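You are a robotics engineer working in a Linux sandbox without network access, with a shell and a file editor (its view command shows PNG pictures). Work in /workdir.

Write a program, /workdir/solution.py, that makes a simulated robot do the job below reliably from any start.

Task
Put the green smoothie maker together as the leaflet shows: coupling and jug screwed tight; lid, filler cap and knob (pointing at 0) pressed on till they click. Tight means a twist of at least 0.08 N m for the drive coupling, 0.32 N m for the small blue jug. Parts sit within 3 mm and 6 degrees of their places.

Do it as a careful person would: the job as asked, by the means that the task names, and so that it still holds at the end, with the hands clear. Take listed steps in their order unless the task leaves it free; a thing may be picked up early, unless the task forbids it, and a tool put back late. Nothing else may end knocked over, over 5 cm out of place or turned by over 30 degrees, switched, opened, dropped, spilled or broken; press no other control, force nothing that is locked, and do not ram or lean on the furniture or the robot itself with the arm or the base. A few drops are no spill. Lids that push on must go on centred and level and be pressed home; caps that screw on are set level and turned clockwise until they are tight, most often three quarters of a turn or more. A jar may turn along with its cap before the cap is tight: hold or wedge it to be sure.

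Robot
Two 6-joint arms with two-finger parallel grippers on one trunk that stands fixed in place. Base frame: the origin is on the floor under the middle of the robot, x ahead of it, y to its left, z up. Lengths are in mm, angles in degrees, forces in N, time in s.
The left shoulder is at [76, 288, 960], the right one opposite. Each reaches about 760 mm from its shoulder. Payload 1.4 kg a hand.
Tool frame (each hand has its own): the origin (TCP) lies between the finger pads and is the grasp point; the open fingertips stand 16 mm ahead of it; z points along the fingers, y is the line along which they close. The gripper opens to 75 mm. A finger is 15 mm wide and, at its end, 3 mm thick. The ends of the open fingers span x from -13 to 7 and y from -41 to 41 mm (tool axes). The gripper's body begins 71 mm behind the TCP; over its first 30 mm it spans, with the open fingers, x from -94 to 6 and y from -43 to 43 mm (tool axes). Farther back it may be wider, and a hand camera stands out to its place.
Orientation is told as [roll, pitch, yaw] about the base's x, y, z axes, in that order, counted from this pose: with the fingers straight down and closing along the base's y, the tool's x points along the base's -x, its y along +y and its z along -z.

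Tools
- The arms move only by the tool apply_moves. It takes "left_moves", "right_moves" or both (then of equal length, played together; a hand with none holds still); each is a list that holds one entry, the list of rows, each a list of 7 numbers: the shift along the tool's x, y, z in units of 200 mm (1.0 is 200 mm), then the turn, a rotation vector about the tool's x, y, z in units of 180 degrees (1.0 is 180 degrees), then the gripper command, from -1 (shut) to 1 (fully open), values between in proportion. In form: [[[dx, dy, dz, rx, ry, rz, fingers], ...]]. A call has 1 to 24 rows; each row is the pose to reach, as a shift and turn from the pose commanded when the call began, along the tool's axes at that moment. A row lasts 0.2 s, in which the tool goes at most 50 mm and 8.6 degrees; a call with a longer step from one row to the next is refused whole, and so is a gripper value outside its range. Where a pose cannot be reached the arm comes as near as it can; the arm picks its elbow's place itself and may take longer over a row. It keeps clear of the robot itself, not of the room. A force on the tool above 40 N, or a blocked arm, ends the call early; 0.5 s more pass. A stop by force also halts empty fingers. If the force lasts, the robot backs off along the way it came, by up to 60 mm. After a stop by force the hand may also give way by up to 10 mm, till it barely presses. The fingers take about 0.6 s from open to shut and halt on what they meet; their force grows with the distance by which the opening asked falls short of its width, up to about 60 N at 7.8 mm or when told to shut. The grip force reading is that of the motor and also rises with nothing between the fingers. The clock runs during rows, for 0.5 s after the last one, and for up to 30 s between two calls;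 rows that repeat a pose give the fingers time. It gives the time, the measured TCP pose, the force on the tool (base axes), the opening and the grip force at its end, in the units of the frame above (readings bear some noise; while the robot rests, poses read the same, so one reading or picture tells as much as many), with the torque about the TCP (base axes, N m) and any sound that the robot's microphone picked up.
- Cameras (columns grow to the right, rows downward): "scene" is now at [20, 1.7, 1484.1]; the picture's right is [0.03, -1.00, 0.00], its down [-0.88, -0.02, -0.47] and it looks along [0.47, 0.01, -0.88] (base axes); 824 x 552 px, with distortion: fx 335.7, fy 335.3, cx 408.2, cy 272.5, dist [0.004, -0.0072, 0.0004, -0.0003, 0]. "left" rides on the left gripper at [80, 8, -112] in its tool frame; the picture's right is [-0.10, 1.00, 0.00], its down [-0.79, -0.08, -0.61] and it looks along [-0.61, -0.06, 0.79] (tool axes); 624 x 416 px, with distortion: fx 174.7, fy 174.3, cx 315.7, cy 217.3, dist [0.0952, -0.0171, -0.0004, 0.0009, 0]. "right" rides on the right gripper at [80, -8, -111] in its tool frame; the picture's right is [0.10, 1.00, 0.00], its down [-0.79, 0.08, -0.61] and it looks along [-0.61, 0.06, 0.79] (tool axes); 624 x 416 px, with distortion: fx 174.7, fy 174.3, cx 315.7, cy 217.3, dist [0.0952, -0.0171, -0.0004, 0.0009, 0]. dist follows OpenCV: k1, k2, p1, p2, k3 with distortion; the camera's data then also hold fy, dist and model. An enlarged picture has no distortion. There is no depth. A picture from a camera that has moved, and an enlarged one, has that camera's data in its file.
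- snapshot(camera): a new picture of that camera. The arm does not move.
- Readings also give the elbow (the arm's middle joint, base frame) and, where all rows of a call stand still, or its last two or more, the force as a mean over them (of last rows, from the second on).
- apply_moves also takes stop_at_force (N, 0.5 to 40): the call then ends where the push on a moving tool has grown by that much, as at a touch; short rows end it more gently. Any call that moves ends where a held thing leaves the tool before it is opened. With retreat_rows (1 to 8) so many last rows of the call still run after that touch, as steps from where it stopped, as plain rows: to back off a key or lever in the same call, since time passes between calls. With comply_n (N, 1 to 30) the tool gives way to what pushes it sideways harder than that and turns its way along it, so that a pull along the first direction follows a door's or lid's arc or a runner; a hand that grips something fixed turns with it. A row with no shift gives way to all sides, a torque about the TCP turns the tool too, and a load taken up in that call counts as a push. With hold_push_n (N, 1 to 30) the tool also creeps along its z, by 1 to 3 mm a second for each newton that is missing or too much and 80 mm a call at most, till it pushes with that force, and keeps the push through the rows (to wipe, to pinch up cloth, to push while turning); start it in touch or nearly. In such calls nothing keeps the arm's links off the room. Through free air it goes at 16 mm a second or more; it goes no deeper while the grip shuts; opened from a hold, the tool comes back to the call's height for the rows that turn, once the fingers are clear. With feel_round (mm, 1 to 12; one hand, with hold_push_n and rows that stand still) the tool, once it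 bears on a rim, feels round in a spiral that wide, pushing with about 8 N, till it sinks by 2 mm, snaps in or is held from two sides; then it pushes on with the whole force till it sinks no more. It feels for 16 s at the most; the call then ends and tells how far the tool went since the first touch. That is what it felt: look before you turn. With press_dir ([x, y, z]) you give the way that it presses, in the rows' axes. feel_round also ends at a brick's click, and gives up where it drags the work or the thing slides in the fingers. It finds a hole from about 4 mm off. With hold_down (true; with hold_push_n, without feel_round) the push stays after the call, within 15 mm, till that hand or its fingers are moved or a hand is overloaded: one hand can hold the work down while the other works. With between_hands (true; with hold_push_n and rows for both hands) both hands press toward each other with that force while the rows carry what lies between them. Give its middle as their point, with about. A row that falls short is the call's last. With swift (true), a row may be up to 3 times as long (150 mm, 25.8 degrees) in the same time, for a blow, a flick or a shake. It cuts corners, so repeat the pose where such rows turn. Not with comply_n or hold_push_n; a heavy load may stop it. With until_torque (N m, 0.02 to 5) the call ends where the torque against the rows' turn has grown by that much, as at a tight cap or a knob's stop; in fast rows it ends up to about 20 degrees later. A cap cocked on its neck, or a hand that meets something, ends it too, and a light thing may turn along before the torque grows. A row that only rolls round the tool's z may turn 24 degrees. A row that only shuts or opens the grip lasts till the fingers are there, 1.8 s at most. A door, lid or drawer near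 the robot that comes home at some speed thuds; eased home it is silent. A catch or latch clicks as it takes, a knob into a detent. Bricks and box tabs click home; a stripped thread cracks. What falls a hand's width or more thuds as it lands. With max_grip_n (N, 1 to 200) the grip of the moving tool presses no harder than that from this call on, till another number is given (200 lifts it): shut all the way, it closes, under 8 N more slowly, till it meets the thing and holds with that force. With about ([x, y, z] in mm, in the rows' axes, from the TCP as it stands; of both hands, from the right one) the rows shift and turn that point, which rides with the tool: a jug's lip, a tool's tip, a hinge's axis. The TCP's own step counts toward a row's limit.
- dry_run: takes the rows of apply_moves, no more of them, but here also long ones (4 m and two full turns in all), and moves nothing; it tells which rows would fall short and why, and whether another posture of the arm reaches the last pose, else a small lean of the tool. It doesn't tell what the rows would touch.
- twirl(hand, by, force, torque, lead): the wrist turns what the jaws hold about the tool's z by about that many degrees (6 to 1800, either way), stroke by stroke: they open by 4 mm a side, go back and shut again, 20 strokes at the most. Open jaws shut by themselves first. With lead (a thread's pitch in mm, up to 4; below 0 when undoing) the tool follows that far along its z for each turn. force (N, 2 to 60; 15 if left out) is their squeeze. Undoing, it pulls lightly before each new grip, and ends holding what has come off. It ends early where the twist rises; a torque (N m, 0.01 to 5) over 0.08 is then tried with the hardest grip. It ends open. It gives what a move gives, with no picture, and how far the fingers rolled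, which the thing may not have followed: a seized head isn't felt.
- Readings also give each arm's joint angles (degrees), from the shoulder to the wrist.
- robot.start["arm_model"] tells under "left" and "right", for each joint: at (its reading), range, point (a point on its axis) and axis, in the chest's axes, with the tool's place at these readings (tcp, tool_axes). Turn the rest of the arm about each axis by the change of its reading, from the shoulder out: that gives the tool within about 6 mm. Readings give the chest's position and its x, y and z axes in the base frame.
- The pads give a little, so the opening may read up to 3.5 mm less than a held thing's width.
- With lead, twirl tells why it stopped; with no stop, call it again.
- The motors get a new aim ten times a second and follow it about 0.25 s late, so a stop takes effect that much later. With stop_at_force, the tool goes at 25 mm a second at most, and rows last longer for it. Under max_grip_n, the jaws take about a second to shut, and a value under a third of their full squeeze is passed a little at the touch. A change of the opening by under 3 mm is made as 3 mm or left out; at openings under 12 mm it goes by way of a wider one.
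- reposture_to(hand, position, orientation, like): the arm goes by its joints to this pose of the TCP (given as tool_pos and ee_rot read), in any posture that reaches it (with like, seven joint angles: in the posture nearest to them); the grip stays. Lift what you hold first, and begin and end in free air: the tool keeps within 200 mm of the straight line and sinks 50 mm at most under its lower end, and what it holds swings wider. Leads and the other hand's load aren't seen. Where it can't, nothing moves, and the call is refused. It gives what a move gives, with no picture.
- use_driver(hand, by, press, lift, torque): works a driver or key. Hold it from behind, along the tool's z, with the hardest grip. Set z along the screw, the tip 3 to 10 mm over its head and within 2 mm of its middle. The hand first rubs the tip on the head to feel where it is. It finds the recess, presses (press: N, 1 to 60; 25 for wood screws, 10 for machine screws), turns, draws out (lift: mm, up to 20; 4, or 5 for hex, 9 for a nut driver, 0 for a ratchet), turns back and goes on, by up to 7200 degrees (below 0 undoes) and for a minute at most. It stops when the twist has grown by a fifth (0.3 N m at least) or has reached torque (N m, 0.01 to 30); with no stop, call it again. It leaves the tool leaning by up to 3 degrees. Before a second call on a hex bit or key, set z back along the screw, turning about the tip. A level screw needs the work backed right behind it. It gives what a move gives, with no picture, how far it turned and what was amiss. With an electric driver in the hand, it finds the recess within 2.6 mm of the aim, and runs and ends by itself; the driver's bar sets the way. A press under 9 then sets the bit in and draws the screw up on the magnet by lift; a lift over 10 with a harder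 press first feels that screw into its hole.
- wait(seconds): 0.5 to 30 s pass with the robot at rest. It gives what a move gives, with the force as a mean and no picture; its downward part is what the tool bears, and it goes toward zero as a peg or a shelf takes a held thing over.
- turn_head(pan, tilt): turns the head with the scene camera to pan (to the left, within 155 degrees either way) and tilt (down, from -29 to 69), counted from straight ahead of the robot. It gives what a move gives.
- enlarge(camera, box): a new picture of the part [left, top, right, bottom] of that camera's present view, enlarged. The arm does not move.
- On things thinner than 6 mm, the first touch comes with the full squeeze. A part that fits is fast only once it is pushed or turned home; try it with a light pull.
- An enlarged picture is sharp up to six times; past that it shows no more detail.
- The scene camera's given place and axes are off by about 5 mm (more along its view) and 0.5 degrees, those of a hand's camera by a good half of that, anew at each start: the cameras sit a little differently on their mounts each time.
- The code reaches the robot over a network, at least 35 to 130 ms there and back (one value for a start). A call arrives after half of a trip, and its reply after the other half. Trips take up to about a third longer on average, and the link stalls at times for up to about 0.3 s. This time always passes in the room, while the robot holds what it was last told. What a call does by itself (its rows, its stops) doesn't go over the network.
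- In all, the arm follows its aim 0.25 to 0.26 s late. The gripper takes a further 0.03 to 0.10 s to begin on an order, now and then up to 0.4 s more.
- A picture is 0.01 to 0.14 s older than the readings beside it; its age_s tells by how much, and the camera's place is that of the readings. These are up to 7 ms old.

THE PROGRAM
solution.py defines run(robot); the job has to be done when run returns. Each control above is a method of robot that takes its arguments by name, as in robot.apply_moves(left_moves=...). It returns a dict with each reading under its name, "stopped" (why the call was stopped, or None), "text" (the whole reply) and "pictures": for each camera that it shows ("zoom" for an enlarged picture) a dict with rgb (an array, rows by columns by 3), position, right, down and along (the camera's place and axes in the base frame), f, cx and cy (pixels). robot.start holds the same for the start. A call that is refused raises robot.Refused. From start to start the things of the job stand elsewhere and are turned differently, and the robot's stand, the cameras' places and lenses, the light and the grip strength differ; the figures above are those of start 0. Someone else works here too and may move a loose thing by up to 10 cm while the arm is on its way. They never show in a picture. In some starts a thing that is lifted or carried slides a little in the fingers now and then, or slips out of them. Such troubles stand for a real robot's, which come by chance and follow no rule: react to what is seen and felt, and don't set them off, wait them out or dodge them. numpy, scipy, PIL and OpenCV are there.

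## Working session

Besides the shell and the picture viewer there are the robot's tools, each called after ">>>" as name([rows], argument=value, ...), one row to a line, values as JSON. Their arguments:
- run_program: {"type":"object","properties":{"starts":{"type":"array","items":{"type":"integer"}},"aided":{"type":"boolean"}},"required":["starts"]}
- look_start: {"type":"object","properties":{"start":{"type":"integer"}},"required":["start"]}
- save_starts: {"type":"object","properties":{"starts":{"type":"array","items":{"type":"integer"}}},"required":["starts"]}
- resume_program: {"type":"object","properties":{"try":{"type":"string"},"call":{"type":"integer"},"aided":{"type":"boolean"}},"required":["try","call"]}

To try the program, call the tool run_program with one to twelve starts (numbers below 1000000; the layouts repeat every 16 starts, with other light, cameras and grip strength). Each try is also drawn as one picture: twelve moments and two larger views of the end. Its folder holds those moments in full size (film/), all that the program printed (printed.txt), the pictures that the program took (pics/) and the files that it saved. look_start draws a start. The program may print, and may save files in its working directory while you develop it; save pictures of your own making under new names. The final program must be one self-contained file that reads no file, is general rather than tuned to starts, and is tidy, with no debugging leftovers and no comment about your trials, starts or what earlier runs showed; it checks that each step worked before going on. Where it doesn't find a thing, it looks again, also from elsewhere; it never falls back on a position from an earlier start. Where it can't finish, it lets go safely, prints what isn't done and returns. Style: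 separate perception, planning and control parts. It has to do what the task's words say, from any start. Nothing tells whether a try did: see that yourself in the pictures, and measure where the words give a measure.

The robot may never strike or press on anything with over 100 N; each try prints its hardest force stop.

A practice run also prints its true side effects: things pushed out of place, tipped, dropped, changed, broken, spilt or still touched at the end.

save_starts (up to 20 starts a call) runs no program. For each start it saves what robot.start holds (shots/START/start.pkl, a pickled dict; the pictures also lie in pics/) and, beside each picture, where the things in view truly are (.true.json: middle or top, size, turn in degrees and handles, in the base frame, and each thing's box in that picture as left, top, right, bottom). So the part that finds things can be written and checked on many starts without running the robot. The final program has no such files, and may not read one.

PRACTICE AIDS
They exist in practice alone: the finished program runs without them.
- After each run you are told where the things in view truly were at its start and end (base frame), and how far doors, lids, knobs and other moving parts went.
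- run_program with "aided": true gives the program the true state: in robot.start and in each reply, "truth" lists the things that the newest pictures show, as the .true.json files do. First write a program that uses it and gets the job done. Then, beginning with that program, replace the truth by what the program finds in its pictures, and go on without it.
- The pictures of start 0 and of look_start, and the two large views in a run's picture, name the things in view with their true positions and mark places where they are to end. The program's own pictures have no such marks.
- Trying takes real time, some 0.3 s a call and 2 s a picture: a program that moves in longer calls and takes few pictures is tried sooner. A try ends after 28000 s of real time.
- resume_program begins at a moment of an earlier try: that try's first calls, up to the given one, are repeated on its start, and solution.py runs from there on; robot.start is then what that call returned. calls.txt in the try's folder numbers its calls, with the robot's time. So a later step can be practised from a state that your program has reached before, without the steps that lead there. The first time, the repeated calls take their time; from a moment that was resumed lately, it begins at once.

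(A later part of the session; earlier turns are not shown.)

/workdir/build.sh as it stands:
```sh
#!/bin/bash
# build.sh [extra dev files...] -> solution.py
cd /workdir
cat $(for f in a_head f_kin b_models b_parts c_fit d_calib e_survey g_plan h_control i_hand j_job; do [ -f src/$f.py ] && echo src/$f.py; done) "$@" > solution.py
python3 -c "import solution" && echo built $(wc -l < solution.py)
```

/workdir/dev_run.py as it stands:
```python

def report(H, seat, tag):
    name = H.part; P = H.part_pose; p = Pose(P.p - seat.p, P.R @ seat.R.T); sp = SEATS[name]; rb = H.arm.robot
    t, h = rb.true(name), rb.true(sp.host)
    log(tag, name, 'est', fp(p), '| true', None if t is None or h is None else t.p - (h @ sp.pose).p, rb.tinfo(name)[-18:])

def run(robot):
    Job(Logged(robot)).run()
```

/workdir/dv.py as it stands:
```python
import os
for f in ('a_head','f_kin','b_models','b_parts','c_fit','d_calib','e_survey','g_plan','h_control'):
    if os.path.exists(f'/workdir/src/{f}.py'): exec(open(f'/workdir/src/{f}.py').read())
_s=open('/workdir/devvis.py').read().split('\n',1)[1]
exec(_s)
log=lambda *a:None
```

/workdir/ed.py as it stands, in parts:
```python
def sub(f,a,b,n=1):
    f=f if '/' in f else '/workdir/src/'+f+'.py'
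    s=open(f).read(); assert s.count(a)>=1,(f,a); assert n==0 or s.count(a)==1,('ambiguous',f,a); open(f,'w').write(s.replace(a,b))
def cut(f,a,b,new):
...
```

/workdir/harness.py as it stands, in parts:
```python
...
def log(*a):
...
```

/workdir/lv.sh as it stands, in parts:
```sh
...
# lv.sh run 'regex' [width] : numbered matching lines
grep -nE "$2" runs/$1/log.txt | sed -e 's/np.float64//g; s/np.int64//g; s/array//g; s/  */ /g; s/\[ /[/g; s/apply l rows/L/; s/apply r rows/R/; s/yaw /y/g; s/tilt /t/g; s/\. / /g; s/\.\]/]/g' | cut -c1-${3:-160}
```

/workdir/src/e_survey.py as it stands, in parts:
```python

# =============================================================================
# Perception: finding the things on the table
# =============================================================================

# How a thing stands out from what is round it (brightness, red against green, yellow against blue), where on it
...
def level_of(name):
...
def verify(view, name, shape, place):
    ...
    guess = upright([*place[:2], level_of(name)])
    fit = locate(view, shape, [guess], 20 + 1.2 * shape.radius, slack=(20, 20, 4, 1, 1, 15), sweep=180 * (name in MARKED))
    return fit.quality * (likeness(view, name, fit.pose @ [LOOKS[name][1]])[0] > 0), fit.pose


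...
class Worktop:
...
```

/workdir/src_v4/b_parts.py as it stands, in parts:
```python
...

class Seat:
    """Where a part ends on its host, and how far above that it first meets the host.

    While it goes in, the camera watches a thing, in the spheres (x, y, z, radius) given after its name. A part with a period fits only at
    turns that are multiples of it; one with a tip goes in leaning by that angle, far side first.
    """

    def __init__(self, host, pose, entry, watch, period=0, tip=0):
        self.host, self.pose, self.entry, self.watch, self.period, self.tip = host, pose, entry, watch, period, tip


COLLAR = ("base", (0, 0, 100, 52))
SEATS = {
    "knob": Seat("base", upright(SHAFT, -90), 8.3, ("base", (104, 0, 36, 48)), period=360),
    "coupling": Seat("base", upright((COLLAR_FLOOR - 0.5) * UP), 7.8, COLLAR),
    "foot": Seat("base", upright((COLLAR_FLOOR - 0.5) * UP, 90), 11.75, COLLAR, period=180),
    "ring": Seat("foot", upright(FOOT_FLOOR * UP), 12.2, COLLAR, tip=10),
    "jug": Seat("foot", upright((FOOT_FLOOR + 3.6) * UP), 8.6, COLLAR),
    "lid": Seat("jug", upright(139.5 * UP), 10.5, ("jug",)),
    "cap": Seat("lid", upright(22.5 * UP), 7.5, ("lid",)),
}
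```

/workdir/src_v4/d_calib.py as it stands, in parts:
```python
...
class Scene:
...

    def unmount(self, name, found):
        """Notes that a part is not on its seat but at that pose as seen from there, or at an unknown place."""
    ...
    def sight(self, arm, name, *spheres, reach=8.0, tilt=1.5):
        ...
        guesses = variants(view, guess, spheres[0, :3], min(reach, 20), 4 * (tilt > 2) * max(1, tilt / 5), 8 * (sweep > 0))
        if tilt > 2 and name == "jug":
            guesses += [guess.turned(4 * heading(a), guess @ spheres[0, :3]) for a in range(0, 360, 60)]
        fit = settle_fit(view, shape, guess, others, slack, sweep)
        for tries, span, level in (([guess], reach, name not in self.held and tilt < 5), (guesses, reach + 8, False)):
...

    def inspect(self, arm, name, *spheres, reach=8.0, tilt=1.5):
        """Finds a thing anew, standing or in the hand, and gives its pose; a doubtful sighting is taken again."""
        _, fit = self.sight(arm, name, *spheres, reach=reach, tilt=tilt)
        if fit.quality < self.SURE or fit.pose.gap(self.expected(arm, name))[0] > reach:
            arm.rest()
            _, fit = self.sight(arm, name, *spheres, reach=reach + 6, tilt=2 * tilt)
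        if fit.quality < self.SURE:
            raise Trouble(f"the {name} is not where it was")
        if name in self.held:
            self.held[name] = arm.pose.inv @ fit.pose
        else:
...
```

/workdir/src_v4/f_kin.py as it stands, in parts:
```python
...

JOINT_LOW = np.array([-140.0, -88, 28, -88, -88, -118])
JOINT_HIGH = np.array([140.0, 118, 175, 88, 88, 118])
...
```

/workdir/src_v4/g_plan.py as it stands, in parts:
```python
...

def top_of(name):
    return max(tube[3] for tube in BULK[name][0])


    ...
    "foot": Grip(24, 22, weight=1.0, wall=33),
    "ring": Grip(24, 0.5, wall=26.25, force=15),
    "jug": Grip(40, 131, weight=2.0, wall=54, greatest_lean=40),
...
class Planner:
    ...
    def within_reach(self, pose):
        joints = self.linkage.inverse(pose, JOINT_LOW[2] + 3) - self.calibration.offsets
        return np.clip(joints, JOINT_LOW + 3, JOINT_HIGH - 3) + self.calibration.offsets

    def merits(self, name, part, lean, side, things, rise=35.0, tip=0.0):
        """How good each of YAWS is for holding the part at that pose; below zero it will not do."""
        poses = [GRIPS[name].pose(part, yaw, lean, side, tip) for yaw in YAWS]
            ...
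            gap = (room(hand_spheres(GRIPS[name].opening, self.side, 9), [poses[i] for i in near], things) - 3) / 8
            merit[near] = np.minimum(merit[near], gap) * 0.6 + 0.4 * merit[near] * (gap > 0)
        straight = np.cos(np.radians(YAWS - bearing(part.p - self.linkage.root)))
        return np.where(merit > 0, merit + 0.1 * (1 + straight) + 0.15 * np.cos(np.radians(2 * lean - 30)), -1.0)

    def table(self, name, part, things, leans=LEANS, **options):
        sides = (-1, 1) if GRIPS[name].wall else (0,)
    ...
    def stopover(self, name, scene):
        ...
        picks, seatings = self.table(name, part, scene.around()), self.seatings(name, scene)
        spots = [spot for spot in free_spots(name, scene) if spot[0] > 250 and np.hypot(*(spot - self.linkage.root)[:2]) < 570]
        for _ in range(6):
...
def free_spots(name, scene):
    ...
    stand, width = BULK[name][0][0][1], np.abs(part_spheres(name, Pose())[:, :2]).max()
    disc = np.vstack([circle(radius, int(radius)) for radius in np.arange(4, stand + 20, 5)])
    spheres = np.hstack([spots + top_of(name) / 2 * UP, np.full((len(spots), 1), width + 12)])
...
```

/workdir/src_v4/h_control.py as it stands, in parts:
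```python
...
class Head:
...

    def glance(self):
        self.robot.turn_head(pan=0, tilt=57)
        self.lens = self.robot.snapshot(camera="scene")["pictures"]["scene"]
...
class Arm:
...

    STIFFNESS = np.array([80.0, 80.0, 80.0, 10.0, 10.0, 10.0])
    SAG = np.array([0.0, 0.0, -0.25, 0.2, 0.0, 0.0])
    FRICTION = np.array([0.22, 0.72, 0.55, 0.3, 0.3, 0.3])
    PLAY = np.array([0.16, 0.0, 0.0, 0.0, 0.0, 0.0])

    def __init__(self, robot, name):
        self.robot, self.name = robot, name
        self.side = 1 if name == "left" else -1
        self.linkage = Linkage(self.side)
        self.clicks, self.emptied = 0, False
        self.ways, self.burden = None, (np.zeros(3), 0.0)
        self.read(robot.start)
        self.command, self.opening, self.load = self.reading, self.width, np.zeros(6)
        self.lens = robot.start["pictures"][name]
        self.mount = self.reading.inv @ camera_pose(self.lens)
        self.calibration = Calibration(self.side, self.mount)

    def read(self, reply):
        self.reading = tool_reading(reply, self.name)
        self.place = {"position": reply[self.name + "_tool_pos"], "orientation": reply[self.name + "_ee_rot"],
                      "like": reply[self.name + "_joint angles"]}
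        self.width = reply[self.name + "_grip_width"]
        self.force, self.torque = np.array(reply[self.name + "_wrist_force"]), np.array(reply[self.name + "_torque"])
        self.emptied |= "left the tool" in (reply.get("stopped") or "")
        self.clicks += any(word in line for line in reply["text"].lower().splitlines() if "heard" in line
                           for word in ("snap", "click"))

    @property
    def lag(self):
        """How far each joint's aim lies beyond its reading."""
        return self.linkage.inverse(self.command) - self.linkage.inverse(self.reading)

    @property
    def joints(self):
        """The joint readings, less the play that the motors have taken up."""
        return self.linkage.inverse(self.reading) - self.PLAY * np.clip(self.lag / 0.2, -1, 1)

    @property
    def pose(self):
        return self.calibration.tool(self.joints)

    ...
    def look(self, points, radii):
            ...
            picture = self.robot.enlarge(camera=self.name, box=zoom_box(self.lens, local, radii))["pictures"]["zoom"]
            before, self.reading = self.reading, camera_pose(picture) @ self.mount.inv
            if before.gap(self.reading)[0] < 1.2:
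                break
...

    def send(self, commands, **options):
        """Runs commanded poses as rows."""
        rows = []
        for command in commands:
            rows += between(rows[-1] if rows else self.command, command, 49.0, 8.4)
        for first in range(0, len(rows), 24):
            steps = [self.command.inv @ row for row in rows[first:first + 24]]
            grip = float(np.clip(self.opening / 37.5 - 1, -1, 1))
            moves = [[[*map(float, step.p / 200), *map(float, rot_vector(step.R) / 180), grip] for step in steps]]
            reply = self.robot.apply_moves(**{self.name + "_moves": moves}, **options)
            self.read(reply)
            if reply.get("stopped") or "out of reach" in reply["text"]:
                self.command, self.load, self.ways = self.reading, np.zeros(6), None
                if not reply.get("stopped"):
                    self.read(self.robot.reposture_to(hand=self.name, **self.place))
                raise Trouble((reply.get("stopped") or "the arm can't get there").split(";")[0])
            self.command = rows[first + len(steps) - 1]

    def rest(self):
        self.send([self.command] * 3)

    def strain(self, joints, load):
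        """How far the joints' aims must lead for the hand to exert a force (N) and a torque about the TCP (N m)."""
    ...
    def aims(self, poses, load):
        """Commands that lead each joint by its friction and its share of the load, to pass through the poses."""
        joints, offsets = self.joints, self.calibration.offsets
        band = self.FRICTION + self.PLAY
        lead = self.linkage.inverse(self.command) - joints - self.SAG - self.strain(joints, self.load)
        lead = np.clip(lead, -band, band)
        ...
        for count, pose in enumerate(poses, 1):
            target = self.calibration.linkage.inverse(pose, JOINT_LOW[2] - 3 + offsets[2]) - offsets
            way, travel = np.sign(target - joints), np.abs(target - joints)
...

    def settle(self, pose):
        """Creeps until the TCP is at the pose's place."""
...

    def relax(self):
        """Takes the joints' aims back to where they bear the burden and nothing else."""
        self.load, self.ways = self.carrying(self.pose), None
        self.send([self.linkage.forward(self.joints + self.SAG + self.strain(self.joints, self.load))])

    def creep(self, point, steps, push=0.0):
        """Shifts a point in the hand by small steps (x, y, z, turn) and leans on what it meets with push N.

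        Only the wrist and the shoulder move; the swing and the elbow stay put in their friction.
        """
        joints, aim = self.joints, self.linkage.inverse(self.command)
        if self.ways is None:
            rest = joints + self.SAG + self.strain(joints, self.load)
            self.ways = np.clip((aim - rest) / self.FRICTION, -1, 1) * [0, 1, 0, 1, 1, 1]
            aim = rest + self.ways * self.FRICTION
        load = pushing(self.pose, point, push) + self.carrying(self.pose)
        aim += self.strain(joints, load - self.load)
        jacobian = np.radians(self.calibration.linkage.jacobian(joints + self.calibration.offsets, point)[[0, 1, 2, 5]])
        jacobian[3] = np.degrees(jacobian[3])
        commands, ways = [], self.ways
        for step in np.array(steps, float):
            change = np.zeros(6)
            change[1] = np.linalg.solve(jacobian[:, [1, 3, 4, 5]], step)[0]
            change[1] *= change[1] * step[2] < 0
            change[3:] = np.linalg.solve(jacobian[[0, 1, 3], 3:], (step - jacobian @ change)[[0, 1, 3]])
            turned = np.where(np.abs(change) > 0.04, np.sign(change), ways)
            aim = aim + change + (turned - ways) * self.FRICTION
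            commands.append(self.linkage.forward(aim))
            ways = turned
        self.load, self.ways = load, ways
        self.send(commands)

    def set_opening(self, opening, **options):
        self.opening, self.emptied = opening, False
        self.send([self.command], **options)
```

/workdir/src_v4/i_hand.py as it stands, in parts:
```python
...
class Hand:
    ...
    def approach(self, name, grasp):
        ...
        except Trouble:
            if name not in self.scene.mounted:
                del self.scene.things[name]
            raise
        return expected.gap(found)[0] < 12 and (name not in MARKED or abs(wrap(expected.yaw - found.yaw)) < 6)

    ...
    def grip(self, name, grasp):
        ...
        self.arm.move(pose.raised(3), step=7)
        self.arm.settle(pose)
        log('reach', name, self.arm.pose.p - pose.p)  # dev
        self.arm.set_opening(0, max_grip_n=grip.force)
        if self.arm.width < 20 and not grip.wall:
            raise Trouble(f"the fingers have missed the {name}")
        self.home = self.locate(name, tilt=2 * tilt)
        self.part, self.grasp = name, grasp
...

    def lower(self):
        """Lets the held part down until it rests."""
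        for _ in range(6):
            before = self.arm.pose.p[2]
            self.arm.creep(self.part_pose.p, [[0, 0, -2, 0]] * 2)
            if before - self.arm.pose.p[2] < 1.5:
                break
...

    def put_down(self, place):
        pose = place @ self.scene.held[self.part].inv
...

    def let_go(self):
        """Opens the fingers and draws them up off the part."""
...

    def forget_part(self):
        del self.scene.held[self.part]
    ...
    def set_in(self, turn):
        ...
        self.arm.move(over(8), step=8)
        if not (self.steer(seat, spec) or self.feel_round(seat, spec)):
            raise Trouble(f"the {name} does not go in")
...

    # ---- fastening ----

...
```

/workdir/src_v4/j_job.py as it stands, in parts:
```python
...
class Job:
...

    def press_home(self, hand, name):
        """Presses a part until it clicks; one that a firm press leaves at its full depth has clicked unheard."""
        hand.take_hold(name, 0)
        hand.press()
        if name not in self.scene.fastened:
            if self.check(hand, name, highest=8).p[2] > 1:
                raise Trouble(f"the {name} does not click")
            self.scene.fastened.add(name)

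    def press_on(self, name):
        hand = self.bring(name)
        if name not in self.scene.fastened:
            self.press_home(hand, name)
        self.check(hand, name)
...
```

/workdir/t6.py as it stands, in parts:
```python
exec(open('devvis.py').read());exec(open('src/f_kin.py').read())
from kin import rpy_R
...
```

```bash
cd /workdir && cp -r src src_v5 && python3 - <<'EOF'
from ed import *
cut('h_control','    STIFFNESS = ','    def glance(self):\n        return View(self.robot.snapshot(camera=self.name)','''    STIFFNESS = np.array([80.0, 80.0, 80.0, 10.0, 10.0, 10.0])
    SAG = np.array([0.0, 0.0, -0.25, 0.2, 0.0, 0.0])
    FRICTION = np.array([0.38, 0.72, 0.55, 0.3, 0.3, 0.3])
    SWING_PLAY = 0.16

    def __init__(self, robot, name):
        self.robot, self.name = robot, name
        self.side = 1 if name == "left" else -1
        self.linkage = Linkage(self.side)
        self.clicks, self.emptied = 0, False
        self.ways, self.load, self.burden = None, np.zeros(6), (np.zeros(3), 0.0)
        self.command = tool_reading(robot.start, name)
        self.joints = self.linkage.inverse(self.command)
        self.read(robot.start)
        self.opening = self.width
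        self.lens = robot.start["pictures"][name]
        self.mount = self.reading.inv @ camera_pose(self.lens)
        self.calibration = Calibration(self.side, self.mount)

    def read(self, reply):
        self.follow(tool_reading(reply, self.name))
        self.width = reply[self.name + "_grip_width"]
        self.force, self.torque = np.array(reply[self.name + "_wrist_force"]), np.array(reply[self.name + "_torque"])
        self.emptied |= "left the tool" in (reply.get("stopped") or "")
        self.clicks += any(word in line for line in reply["text"].lower().splitlines() if "heard" in line
                           for word in ("snap", "click"))

    def follow(self, reading):
        """Notes the joints for a reading of the tool. The swing has play: it stays put until its motor has crossed the gap."""
        joints = self.linkage.inverse(reading)
        lead = self.linkage.inverse(self.command)[0] - joints[0]
        swing = self.joints[0] if abs(lead) < 0.2 else joints[0] - lead
        joints[0] = np.clip(swing, joints[0] - self.SWING_PLAY, joints[0] + self.SWING_PLAY)
        self.reading, self.joints = reading, joints

    @property
    def pose(self):
        return self.calibration.tool(self.joints)

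''')
sub('h_control','''            before, self.reading = self.reading, camera_pose(picture) @ self.mount.inv
''','''            before = self.reading
            self.follow(camera_pose(picture) @ self.mount.inv)
''')
cut('h_control','    def send(self','    def rest(self)','''    def send(self, commands, **options):
        """Runs commanded poses as rows. Where the arm falls short of one, it goes on from where it has got to."""
        rows = []
        for command in commands:
            rows += between(rows[-1] if rows else self.command, command, 49.0, 8.4)
        steps = [self.command.inv @ row for row in rows[:24]]
        grip = float(np.clip(self.opening / 37.5 - 1, -1, 1))
        moves = [[[*map(float, step.p / 200), *map(float, rot_vector(step.R) / 180), grip] for step in steps]]
        reply = self.robot.apply_moves(**{self.name + "_moves": moves}, **options)
        self.command = rows[len(steps) - 1]
        if reply.get("stopped") or "out of reach" in reply["text"]:
            self.command, self.load, self.ways = tool_reading(reply, self.name), np.zeros(6), None
        self.read(reply)
        if reply.get("stopped"):
            raise Trouble(reply["stopped"].split(";")[0])
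        if "out of reach" in reply["text"]:
            self.read(self.robot.reposture_to(hand=self.name, position=reply[self.name + "_tool_pos"],
                                              orientation=reply[self.name + "_ee_rot"], like=reply[self.name + "_joint angles"]))
        if rows[24:]:
            self.send(rows[24:], **options)

''')
sub('h_control','''        joints, offsets = self.joints, self.calibration.offsets
        band = self.FRICTION + self.PLAY
''','''        joints, offsets, band = self.joints, self.calibration.offsets, self.FRICTION
''')
cut('h_control','    def settle(self','    def set_opening','''    def relax(self):
        """Takes the joints' aims back to where they bear the burden and nothing else."""
        self.load, self.ways = self.carrying(self.pose), None
        self.send([self.linkage.forward(self.joints + self.SAG + self.strain(self.joints, self.load))])

    def rates(self, point):
        """How a point in the hand shifts (x, y, z) and turns about the upright for a degree of each joint."""
        jacobian = self.calibration.linkage.jacobian(self.joints + self.calibration.offsets, point)
        return np.vstack([np.radians(jacobian[:3]), jacobian[5]])

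    def change_for(self, point, step):
        """The turns of shoulder and wrist that shift a point in the hand by a small step (x, y, z and maybe a turn)."""
        change, moving = np.zeros(6), [SHOULDER, PITCH, YAW, ROLL][:len(step)]
        change[moving] = np.linalg.solve(self.rates(point)[:len(step), moving], step)
        return change

    def nudge(self, change, rows=1):
        """Turns some joints by small angles while the others stay put in their friction."""
        if self.ways is None:
            aim = self.joints + self.SAG + self.strain(self.joints, self.load)
        else:
            aim = self.linkage.inverse(self.command) - self.ways * self.FRICTION
        self.ways = np.sign(change) * (np.abs(change) > 0.02)
        self.send([self.linkage.forward(aim + self.ways * self.FRICTION + change * row / rows) for row in range(1, rows + 1)])

    def settle(self, place):
        """Nudges the TCP to a place nearby."""
        for _ in range(5):
            if np.linalg.norm(place - self.pose.p) < 1.2:
                break
            self.nudge(0.85 * self.change_for(self.pose.p, place - self.pose.p))
        self.relax()

    def dip(self, point, depth):
        """Lowers a point in the hand by the shoulder alone, by that depth or until it rests on something."""
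        local, rate, asked = self.pose.inv @ point, -self.rates(point)[2, SHOULDER], 0.0
        while True:
            gone = point[2] - (self.pose @ local)[2]
            if gone > depth - 0.7 or asked - gone > 0.8 * rate:
                break
            step = np.clip(depth - gone, 2.0, 6.0 if asked - gone < 0.3 * rate else 2.0)
            self.nudge(np.eye(6)[SHOULDER] * step / rate, int(step / 2))
            asked += step
        self.ways = None

''')
sub('f_kin','JOINT_LOW = ','SWING, SHOULDER, ELBOW, PITCH, YAW, ROLL = range(6)\nJOINT_LOW = ')
sub('f_kin','JOINT_LOW[2]','JOINT_LOW[ELBOW]',0) if 'JOINT_LOW[2]' in open('src/f_kin.py').read() else None
sub('h_control','JOINT_LOW[2] - 3 + offsets[2]','JOINT_LOW[ELBOW] - 3 + offsets[ELBOW]')
sub('g_plan','JOINT_LOW[2]','JOINT_LOW[ELBOW]')
sub('h_control','''        lead = self.linkage.inverse(self.command)[0] - joints[0]
        swing = self.joints[0] if abs(lead) < 0.2 else joints[0] - lead
        joints[0] = np.clip(swing, joints[0] - self.SWING_PLAY, joints[0] + self.SWING_PLAY)
''','''        motor = joints[SWING]
        lead = self.linkage.inverse(self.command)[SWING] - motor
        swing = self.joints[SWING] if abs(lead) < 0.2 else motor - lead
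        joints[SWING] = np.clip(swing, motor - self.SWING_PLAY, motor + self.SWING_PLAY)
''')

# hand
sub('i_hand','''        self.arm.settle(pose)
        log('reach', name, self.arm.pose.p - pose.p)  # dev
        self.arm.set_opening(0, max_grip_n=grip.force)
        if self.arm.width < 20 and not grip.wall:
            raise Trouble(f"the fingers have missed the {name}")
''','''        self.arm.settle(pose.p)
        log('reach', name, self.arm.pose.p - pose.p)  # dev
        if self.arm.pose.gap(pose)[0] > 6:
            raise Trouble(f"the fingers do not get down to the {name}")
        self.arm.set_opening(0, max_grip_n=grip.force)
        if self.arm.width < 20 and not grip.wall:
            self.scene.lose(name)
            raise Trouble(f"the fingers have missed the {name}")
''')
sub('i_hand','''            if name not in self.scene.mounted:
                del self.scene.things[name]
            raise
''','''            self.scene.lose(name)
            raise
''')
cut('i_hand','    def lower(self)','    def put_down','''    def lower(self):
        """Lets the held part down until it rests."""
        self.arm.dip(self.part_pose.p, 18)
        self.arm.bear_weight()

''')
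cut('i_hand','    def let_go(self)','    def forget_part','''    def let_go(self, sweep=None):
        """Opens the fingers and draws them up off the part, after sweeping over it by that way if one is given."""
        name, grip = self.part, GRIPS[self.part]
        self.scene.things[name] = upright(self.scene.things[name].p, self.part_pose.yaw)
        self.forget_part()
        self.arm.relax()
        self.arm.set_opening(14 if name == "ring" else grip.opening)
        if sweep is not None:
            self.arm.move(self.arm.pose.shifted(sweep), step=3)
        self.arm.move(self.arm.pose.raised(top_of(name) - grip.height + 12), step=10)

''')
cut('i_hand','        if not (self.steer(seat, spec)','    # ---- fastening','''        self.steer(seat)
        if spec.tip:
            inward = self.part_pose.R @ far * [1, 1, 0]
            self.arm.nudge(self.arm.change_for(self.part_pose.p, 3 * inward), 2)
            self.arm.dip(self.part_pose.p, self.gauge(seat)[2] - 4.5)
        else:
            self.lower()
        self.scene.things[name] = self.scene.seat(name, turn)
        self.scene.mounted.append(name)
        self.grasp = (bearing(self.arm.pose.R[:, 1]) - 90, *self.grasp[1:])
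        if spec.tip:
            self.let_go(sweep=9 * inward)

    def steer(self, seat):
        """Lines the part up over its seat and lowers it until it has entered, aiming a little differently after each miss."""
        spec = SEATS[self.part]
        for count in range(14):
            if self.gauge(seat)[2] < spec.entry - 1.5:
                return
            aside = 0.55 * spec.play * np.sqrt(count) * heading(180 + 137.5 * count) * [1.3, 0.8, 0]
            aside = rot_z(bearing(self.arm.pose.R[:, 1]) - 90) @ aside
            mouth = (self.scene.things[spec.host] @ seat @ upright((0, 0, 0), 1.2 * np.sin(2 * count))).shifted(spec.entry * UP + aside)
            self.line_up(mouth, spec)
            self.arm.dip(self.part_pose.p, self.part_pose.p[2] - mouth.p[2] + 3.5)
            self.check_hold()
        raise Trouble(f"the {self.part} does not go in")

    def line_up(self, mouth, spec):
        """Hovers with the held part and sets the wrist so that the shoulder alone will take it to the mouth of its seat."""
        for _ in range(12):
            part = self.part_pose
            askew = wrap(mouth.yaw - part.yaw) * bool(spec.period)
            step = [*(mouth.p - part.p), askew][:3 + (abs(askew) > 0.7)]
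            change, rates = self.arm.change_for(part.p, step), self.arm.rates(part.p)
            high = -change[SHOULDER] * rates[2, SHOULDER]
            wrong = np.linalg.norm(change * rates[:2], axis=0) > spec.play / 2
            wrong[ROLL], wrong[SHOULDER] = len(step) > 3, high > 7
            log('line', np.round(change * np.linalg.norm(rates[:2], axis=0), 2)[3:], 'high %.1f' % high, wrong[1:] * 1)  # dev
            if not wrong.any() or step[2] > 1.5:
                break
            wrong[SHOULDER] |= high < 1.5
            change[SHOULDER] = (3.5 - high) / rates[2, SHOULDER]
            self.arm.nudge(0.8 * change * wrong)

''')
cut('b_parts','class Seat:',None,'''class Seat:
    """Where a part ends on its host, how far above that it first meets the host, and with how much play it goes in.

    While it goes in, the camera watches a thing, in the spheres (x, y, z, radius) given after its name. A part with
    a period fits only at turns that are multiples of it; one with a tip goes in leaning by that angle, far side first.
    """

    def __init__(self, host, pose, entry, play, watch, period=0, tip=0):
        self.host, self.pose, self.entry, self.play = host, pose, entry, play
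        self.watch, self.period, self.tip = watch, period, tip


COLLAR = ("base", (0, 0, 100, 52))
SEATS = {
    "knob": Seat("base", upright(SHAFT, -90), 8.3, 0.7, ("base", (104, 0, 36, 48)), period=360),
    "coupling": Seat("base", upright((COLLAR_FLOOR - 0.5) * UP), 7.8, 0.7, COLLAR),
    "foot": Seat("base", upright((COLLAR_FLOOR - 0.5) * UP, 90), 11.75, 0.9, COLLAR, period=180),
    "ring": Seat("foot", upright(FOOT_FLOOR * UP), 12.2, 1.1, COLLAR, tip=10),
    "jug": Seat("foot", upright((FOOT_FLOOR + 3.6) * UP), 8.6, 1.0, COLLAR),
    "lid": Seat("jug", upright(139.5 * UP), 10.5, 1.6, ("jug",)),
    "cap": Seat("lid", upright(22.5 * UP), 7.5, 1.4, ("lid",)),
}
''')
sub('d_calib','''    def unmount(self''','''    def lose(self, name):
        """Notes that a loose part is not where it was thought to be."""
        if name not in self.mounted:
            del self.things[name]

    def unmount(self''')
sub('g_plan','"ring": Grip(24, 0.5,','"ring": Grip(20, -2,')
EOF
grep -n "creep\|\.lag\|PLAY\|\.place\b" src/*.py
```

```text
src/h_control.py:62:    SWING_PLAY = 0.16
src/h_control.py:92:        joints[SWING] = np.clip(swing, motor - self.SWING_PLAY, motor + self.SWING_PLAY)
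```

```bash
cd /workdir && python3 - <<'EOF'
from ed import *
cut('d_calib','    def inspect(self','        if name in self.held:\n            self.held[name] = arm','''    def inspect(self, arm, name, *spheres, reach=8.0, tilt=1.5):
        """Finds a thing anew, standing or in the hand, and gives its pose; a doubtful sighting is taken again."""
        _, fit = self.sight(arm, name, *spheres, reach=reach, tilt=tilt)
        if not self.credible(arm, name, fit, reach):
            arm.rest()
            _, fit = self.sight(arm, name, *spheres, reach=reach + 6, tilt=2 * tilt)
        if not self.credible(arm, name, fit, 2 * reach + 12):
            raise Trouble(f"the {name} is not where it was")
''')
sub('d_calib','''    def inspect(self''','''    def credible(self, arm, name, fit, reach):
        """Whether a fit is good, within reach of where the thing was and, if that stands, at its level."""
        expected = self.expected(arm, name)
        level = level_of(name) if name not in self.held and self.on_worktop(name) else expected.p[2]
        return fit.quality >= self.SURE and fit.pose.gap(expected)[0] < reach and abs(fit.pose.p[2] - level) < 14

    def inspect(self''')
sub('d_calib','''        if tilt > 2 and name == "jug":
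            guesses += [guess.turned(4 * heading(a), guess @ spheres[0, :3]) for a in range(0, 360, 60)]
''','''        if tilt > 2 and name in ("jug", "ring"):
            guesses += leanings(guess, spheres[0, :3], 4 if name == "jug" else 12)
''')
sub('d_calib','''

# =============================================================================
# Perception: where a hand''','''

def leanings(pose, middle, tilt):
    """The pose, tipped to all sides."""
    return [pose.turned(tilt * heading(a), pose @ middle) for a in range(0, 360, 45)]


# =============================================================================
# Perception: where a hand''')
sub('e_survey','''    fit = locate(view, shape, [guess], 20''','''    guesses = [guess] + leanings(guess, (0, 0, 0), 12) * (name == "ring")
    fit = locate(view, shape, guesses, 20''')
sub('g_plan','''    def merits(self, name, part, lean, side, things, rise=35.0, tip=0.0):
        """How good each of YAWS is for holding the part at that pose; below zero it will not do."""''','''    def merits(self, name, part, lean, side, things, rise=35.0, tip=0.0):
        """How good each of YAWS is for holding the part at that pose, with the camera seeing it; below zero it will not do."""''')
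sub('g_plan','''            merit[near] = np.minimum(merit[near], gap) * 0.6 + 0.4 * merit[near] * (gap > 0)
''','''            merit[near] = np.minimum(merit[near], gap) * 0.6 + 0.4 * merit[near] * (gap > 0)
            if name in things and part.p[2] < TRAY + 20:
                screens = {other: pose for other, pose in things.items() if other not in (name, "table")}
                merit[near] *= np.where(clearance(placed(SIGHT_LINE, [poses[i] for i in near]), screens) > 0, 1, 0.2)
''')
sub('g_plan','''

def top_of''','''SIGHT_LINE = np.linspace((16, 0, -15, 8), (72, 0, -100, 3), 6)


def top_of''')
cut('j_job','    def press_home','    def press_on','''    def press_home(self, hand, name):
        """Presses a part until it clicks; one that three firm presses leave at its full depth has clicked unheard."""
        for _ in range(3):
            hand.take_hold(name, 0)
            hand.press()
            if name in self.scene.fastened:
                return
            height = self.check(hand, name, highest=8).p[2]
        if height > 1.5:
            raise Trouble(f"the {name} does not click")
        self.scene.fastened.add(name)

''')
EOF
./build.sh harness.py dev_run.py && cat t28.py | head -40 && cat > t42.py <<'EOF'
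from t40 import *
ims=[]
for s in (115,127):
    S,v=scene_run('runs/024_start%d'%s,last=True)
    for n in ('knob','coupling','foot','ring'):
        S.things[n]=S.seat(n); S.mounted.append(n)
    print({k:(p.p,round(p.yaw)) for k,p in S.things.items()})
    sp=free_spots('jug',S); print(len(sp))
    im=v.rgb[...,::-1].copy(); W=WORKTOP.reshape(-1,3)
    for i in range(0,len(W),30000):
        w=W[i:i+30000]
        for u in v.project(w[~S.worktop.plain(w)]).astype(int): cv2.circle(im,tuple(u),0,(255,0,255),-1)
    for u in v.project(sp).astype(int) if len(sp) else []: cv2.circle(im,tuple(u),2,(255,0,0),-1)
    ims.append(np.vstack([v.rgb[...,::-1],im]))
cv2.imwrite('/tmp/m.png',np.hstack(ims))
EOF
python3 t42.py
```

```text
built 2143
from dv import *
import json,glob,time
log=lambda *a:None
def layout(s):
    tr={}
    for f in glob.glob(f'shots/{s}/pics/*.true.json'):
        for t in json.load(open(f))['things']: tr[t['name']]=t
    tr=list(tr.values()); S=Scene()
    for n in SHAPES:
        P=true_pose(tr,n)
        if P is not None: S.things[n]=P
    return S,tr
if __name__=='__main__':
  np.set_printoptions(precision=2,suppress=True,linewidth=200)
  S,tr=layout(15); print({k:v.p for k,v in S.things.items()})
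  for n in ('knob','coupling','foot','ring'): S.things[n]=S.seat(n); S.mounted.append(n)
  P=Planner(Calibration(-1,Pose()))
  a=P.table('jug',S.things['jug'],S.around()); b=P.table('jug',S.seat('jug'),S.around('jug'),rise=25)
  for k in a:
    if k[0]>=40: print(k,'%.2f %.2f'%(a[k].max(),b[k].max()), YAWS[a[k]>0][[0,-1]] if (a[k]>0).any() else '', YAWS[b[k]>0][[0,-1]] if (b[k]>0).any() else '')
  for lean in (50,60,70,80):
    for side in (-1,1):
      for yaw in (-10,10,30):
        p=GRIPS['jug'].pose(S.things['jug'],yaw,lean,side); print(lean,side,yaw,P.linkage.inverse(p).round(0), '%.0f'%clearance(placed(hand_spheres(24,-1,9),[p]),S.around())[0])
{'table': (array([0., 0., 0.]), 0), 'mounting plate': (array([0., 0., 0.]), 0), 'base': (array([401.1, -51.8, 740. ]), 42), 'jug': (array([ 732.6, -157.9,  744. ]), -39), 'lid': (array([ 584.9, -155.2,  744. ]), 0), 'cap': (array([ 697. , -278.7,  744. ]), 3), 'ring': (array([401.1, -51.8, 851.6]), 132), 'foot': (array([401.1, -51.8, 832.2]), 132), 'coupling': (array([401.1, -51.8, 832.2]), 42), 'knob': (array([471.1,  11. , 774.5]), -48)}
16
{'table': (array([0., 0., 0.]), 0), 'mounting plate': (array([0., 0., 0.]), 0), 'base': (array([451.2, -22.1, 740. ]), -149), 'jug': (array([ 760.2, -194.9,  744. ]), -63), 'lid': (array([ 626.7, -131.7,  744. ]), 0), 'cap': (array([ 675.8, -289.8,  744. ]), -4), 'ring': (array([451.2, -22.1, 851.6]), -59), 'foot': (array([451.2, -22.1, 832.2]), -59), 'coupling': (array([451.2, -22.1, 832.2]), -149), 'knob': (array([370.5, -70.4, 774.5]), 121)}
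14
```

View /tmp/m.png

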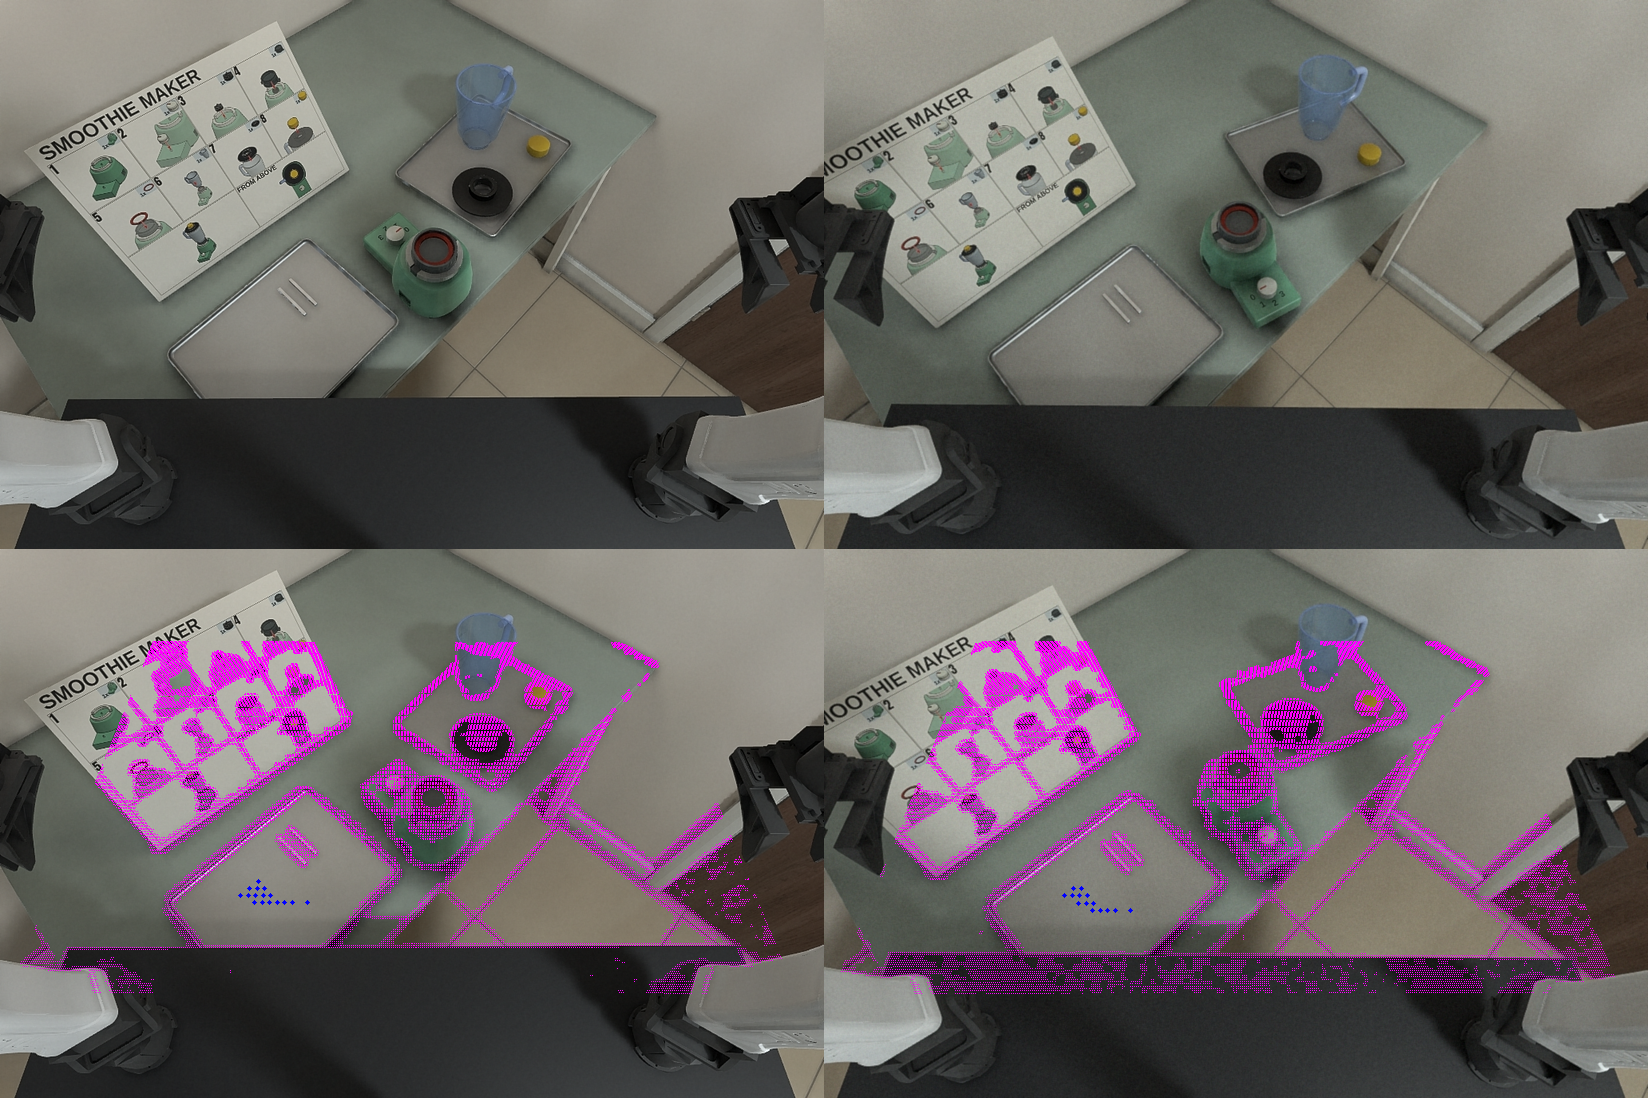

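```bash
cd /workdir && cat > t43.py <<'EOF'
from t28 import *
np.set_printoptions(precision=2,suppress=True,linewidth=200)
for s in (0,2,3,15):
    S,tr=layout(s); P=Planner(Calibration(-1,Pose())); j=S.things['jug']; r=P.linkage.root
    print(s,'jug',j.p[:2],'d %.0f'%np.linalg.norm((j.p-r)[:2]),'yaw %.0f'%j.yaw,'lid',(S.things['lid'].p-j.p)[:2],'cap',(S.things['cap'].p-j.p)[:2])
    u=unit((r-j.p)*[1,1,0])
    for d in (0,20,40,60,80):
        T=P.table('jug',j.shifted(d*u),S.around('jug'),leans=range(30,75,5))
        print('  ',d,' '.join('%d:%.2f'%(l,max(T[l,-1].max(),T[l,1].max())) for l in range(30,75,5)))
EOF
python3 t43.py
```

```text
0 jug [ 712.61 -195.36] d 661 yaw -36 lid [-143.61   -5.64] cap [ -27.61 -122.64]
   0 30:-1.00 35:-1.00 40:-1.00 45:-1.00 50:1.25 55:1.23 60:1.20 65:1.17 70:1.15
   20 30:-1.00 35:-1.00 40:-1.00 45:1.27 50:1.25 55:1.23 60:1.20 65:1.17 70:1.15
   40 30:-1.00 35:-1.00 40:1.29 45:1.27 50:1.25 55:1.23 60:1.20 65:1.17 70:1.15
   60 30:-1.00 35:1.30 40:1.30 45:1.27 50:1.25 55:1.23 60:1.20 65:1.17 70:1.15
   80 30:1.23 35:1.31 40:1.30 45:1.27 50:1.25 55:1.23 60:1.20 65:1.17 70:1.15
2 jug [ 687.53 -183.06] d 638 yaw -44 lid [-143.53   15.06] cap [ -44.53 -116.94]
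   0 30:-1.00 35:-1.00 40:-1.00 45:1.27 50:1.25 55:1.23 60:1.20 65:1.17 70:1.15
   20 30:-1.00 35:-1.00 40:1.29 45:1.27 50:1.25 55:1.23 60:1.20 65:1.17 70:1.15
   40 30:-1.00 35:1.31 40:1.30 45:1.27 50:1.25 55:1.23 60:1.20 65:1.17 70:1.15
   60 30:1.32 35:1.31 40:1.30 45:1.27 50:1.25 55:1.23 60:1.20 65:1.17 70:1.15
   80 30:1.33 35:1.31 40:1.30 45:1.27 50:1.25 55:1.23 60:1.20 65:1.17 70:1.15
3 jug [ 713.53 -157.18] d 669 yaw -40 lid [-144.53    2.18] cap [ -34.53 -120.82]
   0 30:-1.00 35:-1.00 40:-1.00 45:-1.00 50:1.09 55:1.23 60:1.20 65:1.17 70:1.15
   20 30:-1.00 35:-1.00 40:-1.00 45:1.04 50:1.25 55:1.23 60:1.20 65:1.17 70:1.15
   40 30:-1.00 35:-1.00 40:0.93 45:1.27 50:1.25 55:1.23 60:1.20 65:1.17 70:1.15
   60 30:-1.00 35:0.83 40:1.30 45:1.27 50:1.25 55:1.23 60:1.20 65:1.17 70:1.15
   80 30:0.73 35:1.31 40:1.30 45:1.27 50:1.25 55:1.23 60:1.20 65:1.17 70:1.15Traceback (most recent call last):
  File "/workdir/t43.py", line 5, in <module>
    print(s,'jug',j.p[:2],'d %.0f'%np.linalg.norm((j.p-r)[:2]),'yaw %.0f'%j.yaw,'lid',(S.things['lid'].p-j.p)[:2],'cap',(S.things['cap'].p-j.p)[:2])
                                                                                                                         ~~~~~~~~^^^^^^^
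KeyError: 'cap'
```

```bash
cd /workdir && cat > t42.py <<'EOF'
from t40 import *
import time
for s in (115,127):
    S,v=scene_run('runs/024_start%d'%s,last=True)
    for n in ('knob','coupling','foot','ring'):
        S.things[n]=S.seat(n); S.mounted.append(n)
    P=Planner(Calibration(-1,Pose())); sp=free_spots('jug',S); print(len(sp)); d=np.hypot(*(sp-P.linkage.root)[:,:2].T); o=np.argsort(d)[:6]; print(sp[o,:2].tolist(),d[o])
    t=time.time()
    try: g,pl=P.stopover('jug',S); print(g,pl.p,pl.yaw)
    except Trouble as e: print(e)
    print(time.time()-t)
    print({k:round(v.max(),2) for k,v in P.seatings('jug',S).items() if v.max()>0})
    print({k:round(v.max(),2) for k,v in P.table('jug',S.things['jug'],S.around()).items() if v.max()>0})
    print({k:round(v.max(),2) for k,v in P.table('jug',upright(sp[o[0]]),S.around('jug')).items() if v.max()>0})
EOF
python3 t42.py | sed 's/np.int64//g; s/np.float64//g; s/[()]//g'
```

```text
16
[[272.0, 150.0], [272.0, 174.0], [272.0, 186.0], [272.0, 198.0], [272.0, 210.0], [284.0, 210.0]] [497.4 519.2 530.2 541.2 552.3 557. ]
-10, 55, -1 [272. 150. 744.] 35.900000000000006
2.035093069076538
{-45, -1: 0.99, -45, 1: 0.98, -40, -1: 0.99, -40, 1: 1.01, -35, -1: 0.9, -35, 1: 1.03, -30, -1: 0.81, -30, 1: 0.97, -25, -1: 0.72, -25, 1: 0.84, -20, -1: 0.63, -20, 1: 0.7, -15, -1: 0.53, -15, 1: 0.55, -10, -1: 0.42, -10, 1: 0.38, -5, -1: 0.22, -5, 1: 0.2, 15, -1: 0.81, 15, 1: 0.81, 20, -1: 1.34, 20, 1: 1.34, 25, -1: 1.34, 25, 1: 1.34, 30, -1: 1.33, 30, 1: 1.33, 35, -1: 1.31, 35, 1: 1.31, 40, -1: 1.3, 40, 1: 1.3}
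{55, -1: 1.06, 55, 1: 1.06, 60, -1: 0.9, 60, 1: 0.9, 65, -1: 0.67, 65, 1: 0.67}
{-45, -1: 1.01, -45, 1: 0.96, -40, -1: 1.03, -40, 1: 0.81, -35, -1: 1.06, -35, 1: 0.53, -30, -1: 1.08, -30, 1: 0.52, -25, -1: 1.11, -25, 1: 0.5, -20, -1: 1.13, -20, 1: 0.12, -15, -1: 1.15, -10, -1: 1.17, -10, 1: 0.98, -5, -1: 1.08, -5, 1: 1.09, 0, -1: 0.95, 0, 1: 0.95, 5, -1: 0.84, 5, 1: 0.84, 10, -1: 1.12, 10, 1: 1.12, 15, -1: 1.35, 15, 1: 1.35, 20, -1: 1.35, 20, 1: 1.35, 25, -1: 1.34, 25, 1: 1.34, 30, -1: 1.33, 30, 1: 1.33, 35, -1: 1.31, 35, 1: 1.31, 40, -1: 1.3, 40, 1: 1.29, 45, -1: 1.27, 45, 1: 1.26, 50, -1: 1.25, 50, 1: 1.23, 55, -1: 1.23, 55, 1: 1.2, 60, -1: 1.2, 60, 1: 1.18, 65, -1: 1.17, 65, 1: 1.14, 70, -1: 1.15, 70, 1: 1.12}
14
[[260.0, 150.0], [260.0, 174.0], [260.0, 186.0], [260.0, 198.0], [260.0, 210.0], [272.0, 210.0]] [492.4 514.5 525.5 536.7 547.8 552.3]
-10, 60, -1 [260. 150. 744.] 11.599999999999994
2.014761209487915
{-45, -1: 0.91, -45, 1: 0.9, -40, -1: 0.8, -40, 1: 0.86, -35, -1: 0.74, -35, 1: 0.81, -30, -1: 0.69, -30, 1: 0.76, -25, -1: 0.63, -25, 1: 0.63, -20, -1: 0.46, -20, 1: 0.43, -15, -1: 0.24, -15, 1: 0.21, 20, -1: 0.61, 20, 1: 0.61, 25, -1: 1.34, 25, 1: 1.34, 30, -1: 1.33, 30, 1: 1.33, 35, -1: 1.31, 35, 1: 1.31, 40, -1: 1.3, 40, 1: 1.3}
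{60, -1: 0.83, 60, 1: 0.83, 65, -1: 0.67, 65, 1: 0.67}
{-45, -1: 1.01, -45, 1: 0.86, -40, -1: 1.03, -40, 1: 0.85, -35, -1: 1.05, -35, 1: 0.83, -30, -1: 1.08, -30, 1: 0.71, -25, -1: 1.11, -25, 1: 0.42, -20, -1: 1.13, -20, 1: 0.38, -15, -1: 1.16, -10, -1: 1.15, -10, 1: 0.95, -5, -1: 1.08, -5, 1: 1.12, 0, -1: 0.98, 0, 1: 1.0, 5, -1: 0.91, 5, 1: 0.91, 10, -1: 1.2, 10, 1: 1.2, 15, -1: 1.35, 15, 1: 1.35, 20, -1: 1.35, 20, 1: 1.35, 25, -1: 1.34, 25, 1: 1.34, 30, -1: 1.33, 30, 1: 1.33, 35, -1: 1.31, 35, 1: 1.31, 40, -1: 1.3, 40, 1: 1.28, 45, -1: 1.27, 45, 1: 1.25, 50, -1: 1.25, 50, 1: 1.22, 55, -1: 1.23, 55, 1: 1.2, 60, -1: 1.2, 60, 1: 1.17, 65, -1: 1.17, 65, 1: 1.14, 70, -1: 1.15, 70, 1: 1.11}
```

```bash
cd /workdir && python3 - <<'EOF'
from ed import *
sub('g_plan','np.arange(4, stand + 20, 5)','np.arange(4, max(stand + 8, 45), 5)')
sub('g_plan','if spot[0] > 250 and','if spot[0] > 290 and')
EOF
./build.sh harness.py dev_run.py && python3 t42.py | sed 's/np.int64//g; s/np.float64//g; s/[()]//g' | grep -v '^{'
```

```text
built 2143
40
[[308.0, 102.0], [296.0, 114.0], [320.0, 102.0], [284.0, 126.0], [260.0, 138.0], [272.0, 138.0]] [472.3 476.5 478.8 481.3 481.5 486.6]
30, 55, 1 [320. 102. 744.] -14.099999999999993
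2.3298583030700684
27
[[308.0, 90.0], [296.0, 102.0], [284.0, 114.0], [272.0, 126.0], [272.0, 138.0], [260.0, 150.0]] [462.2 466.2 470.7 475.8 486.6 492.4]
-10, 60, -1 [308.  90. 744.] 6.599999999999993
2.046600103378296
```

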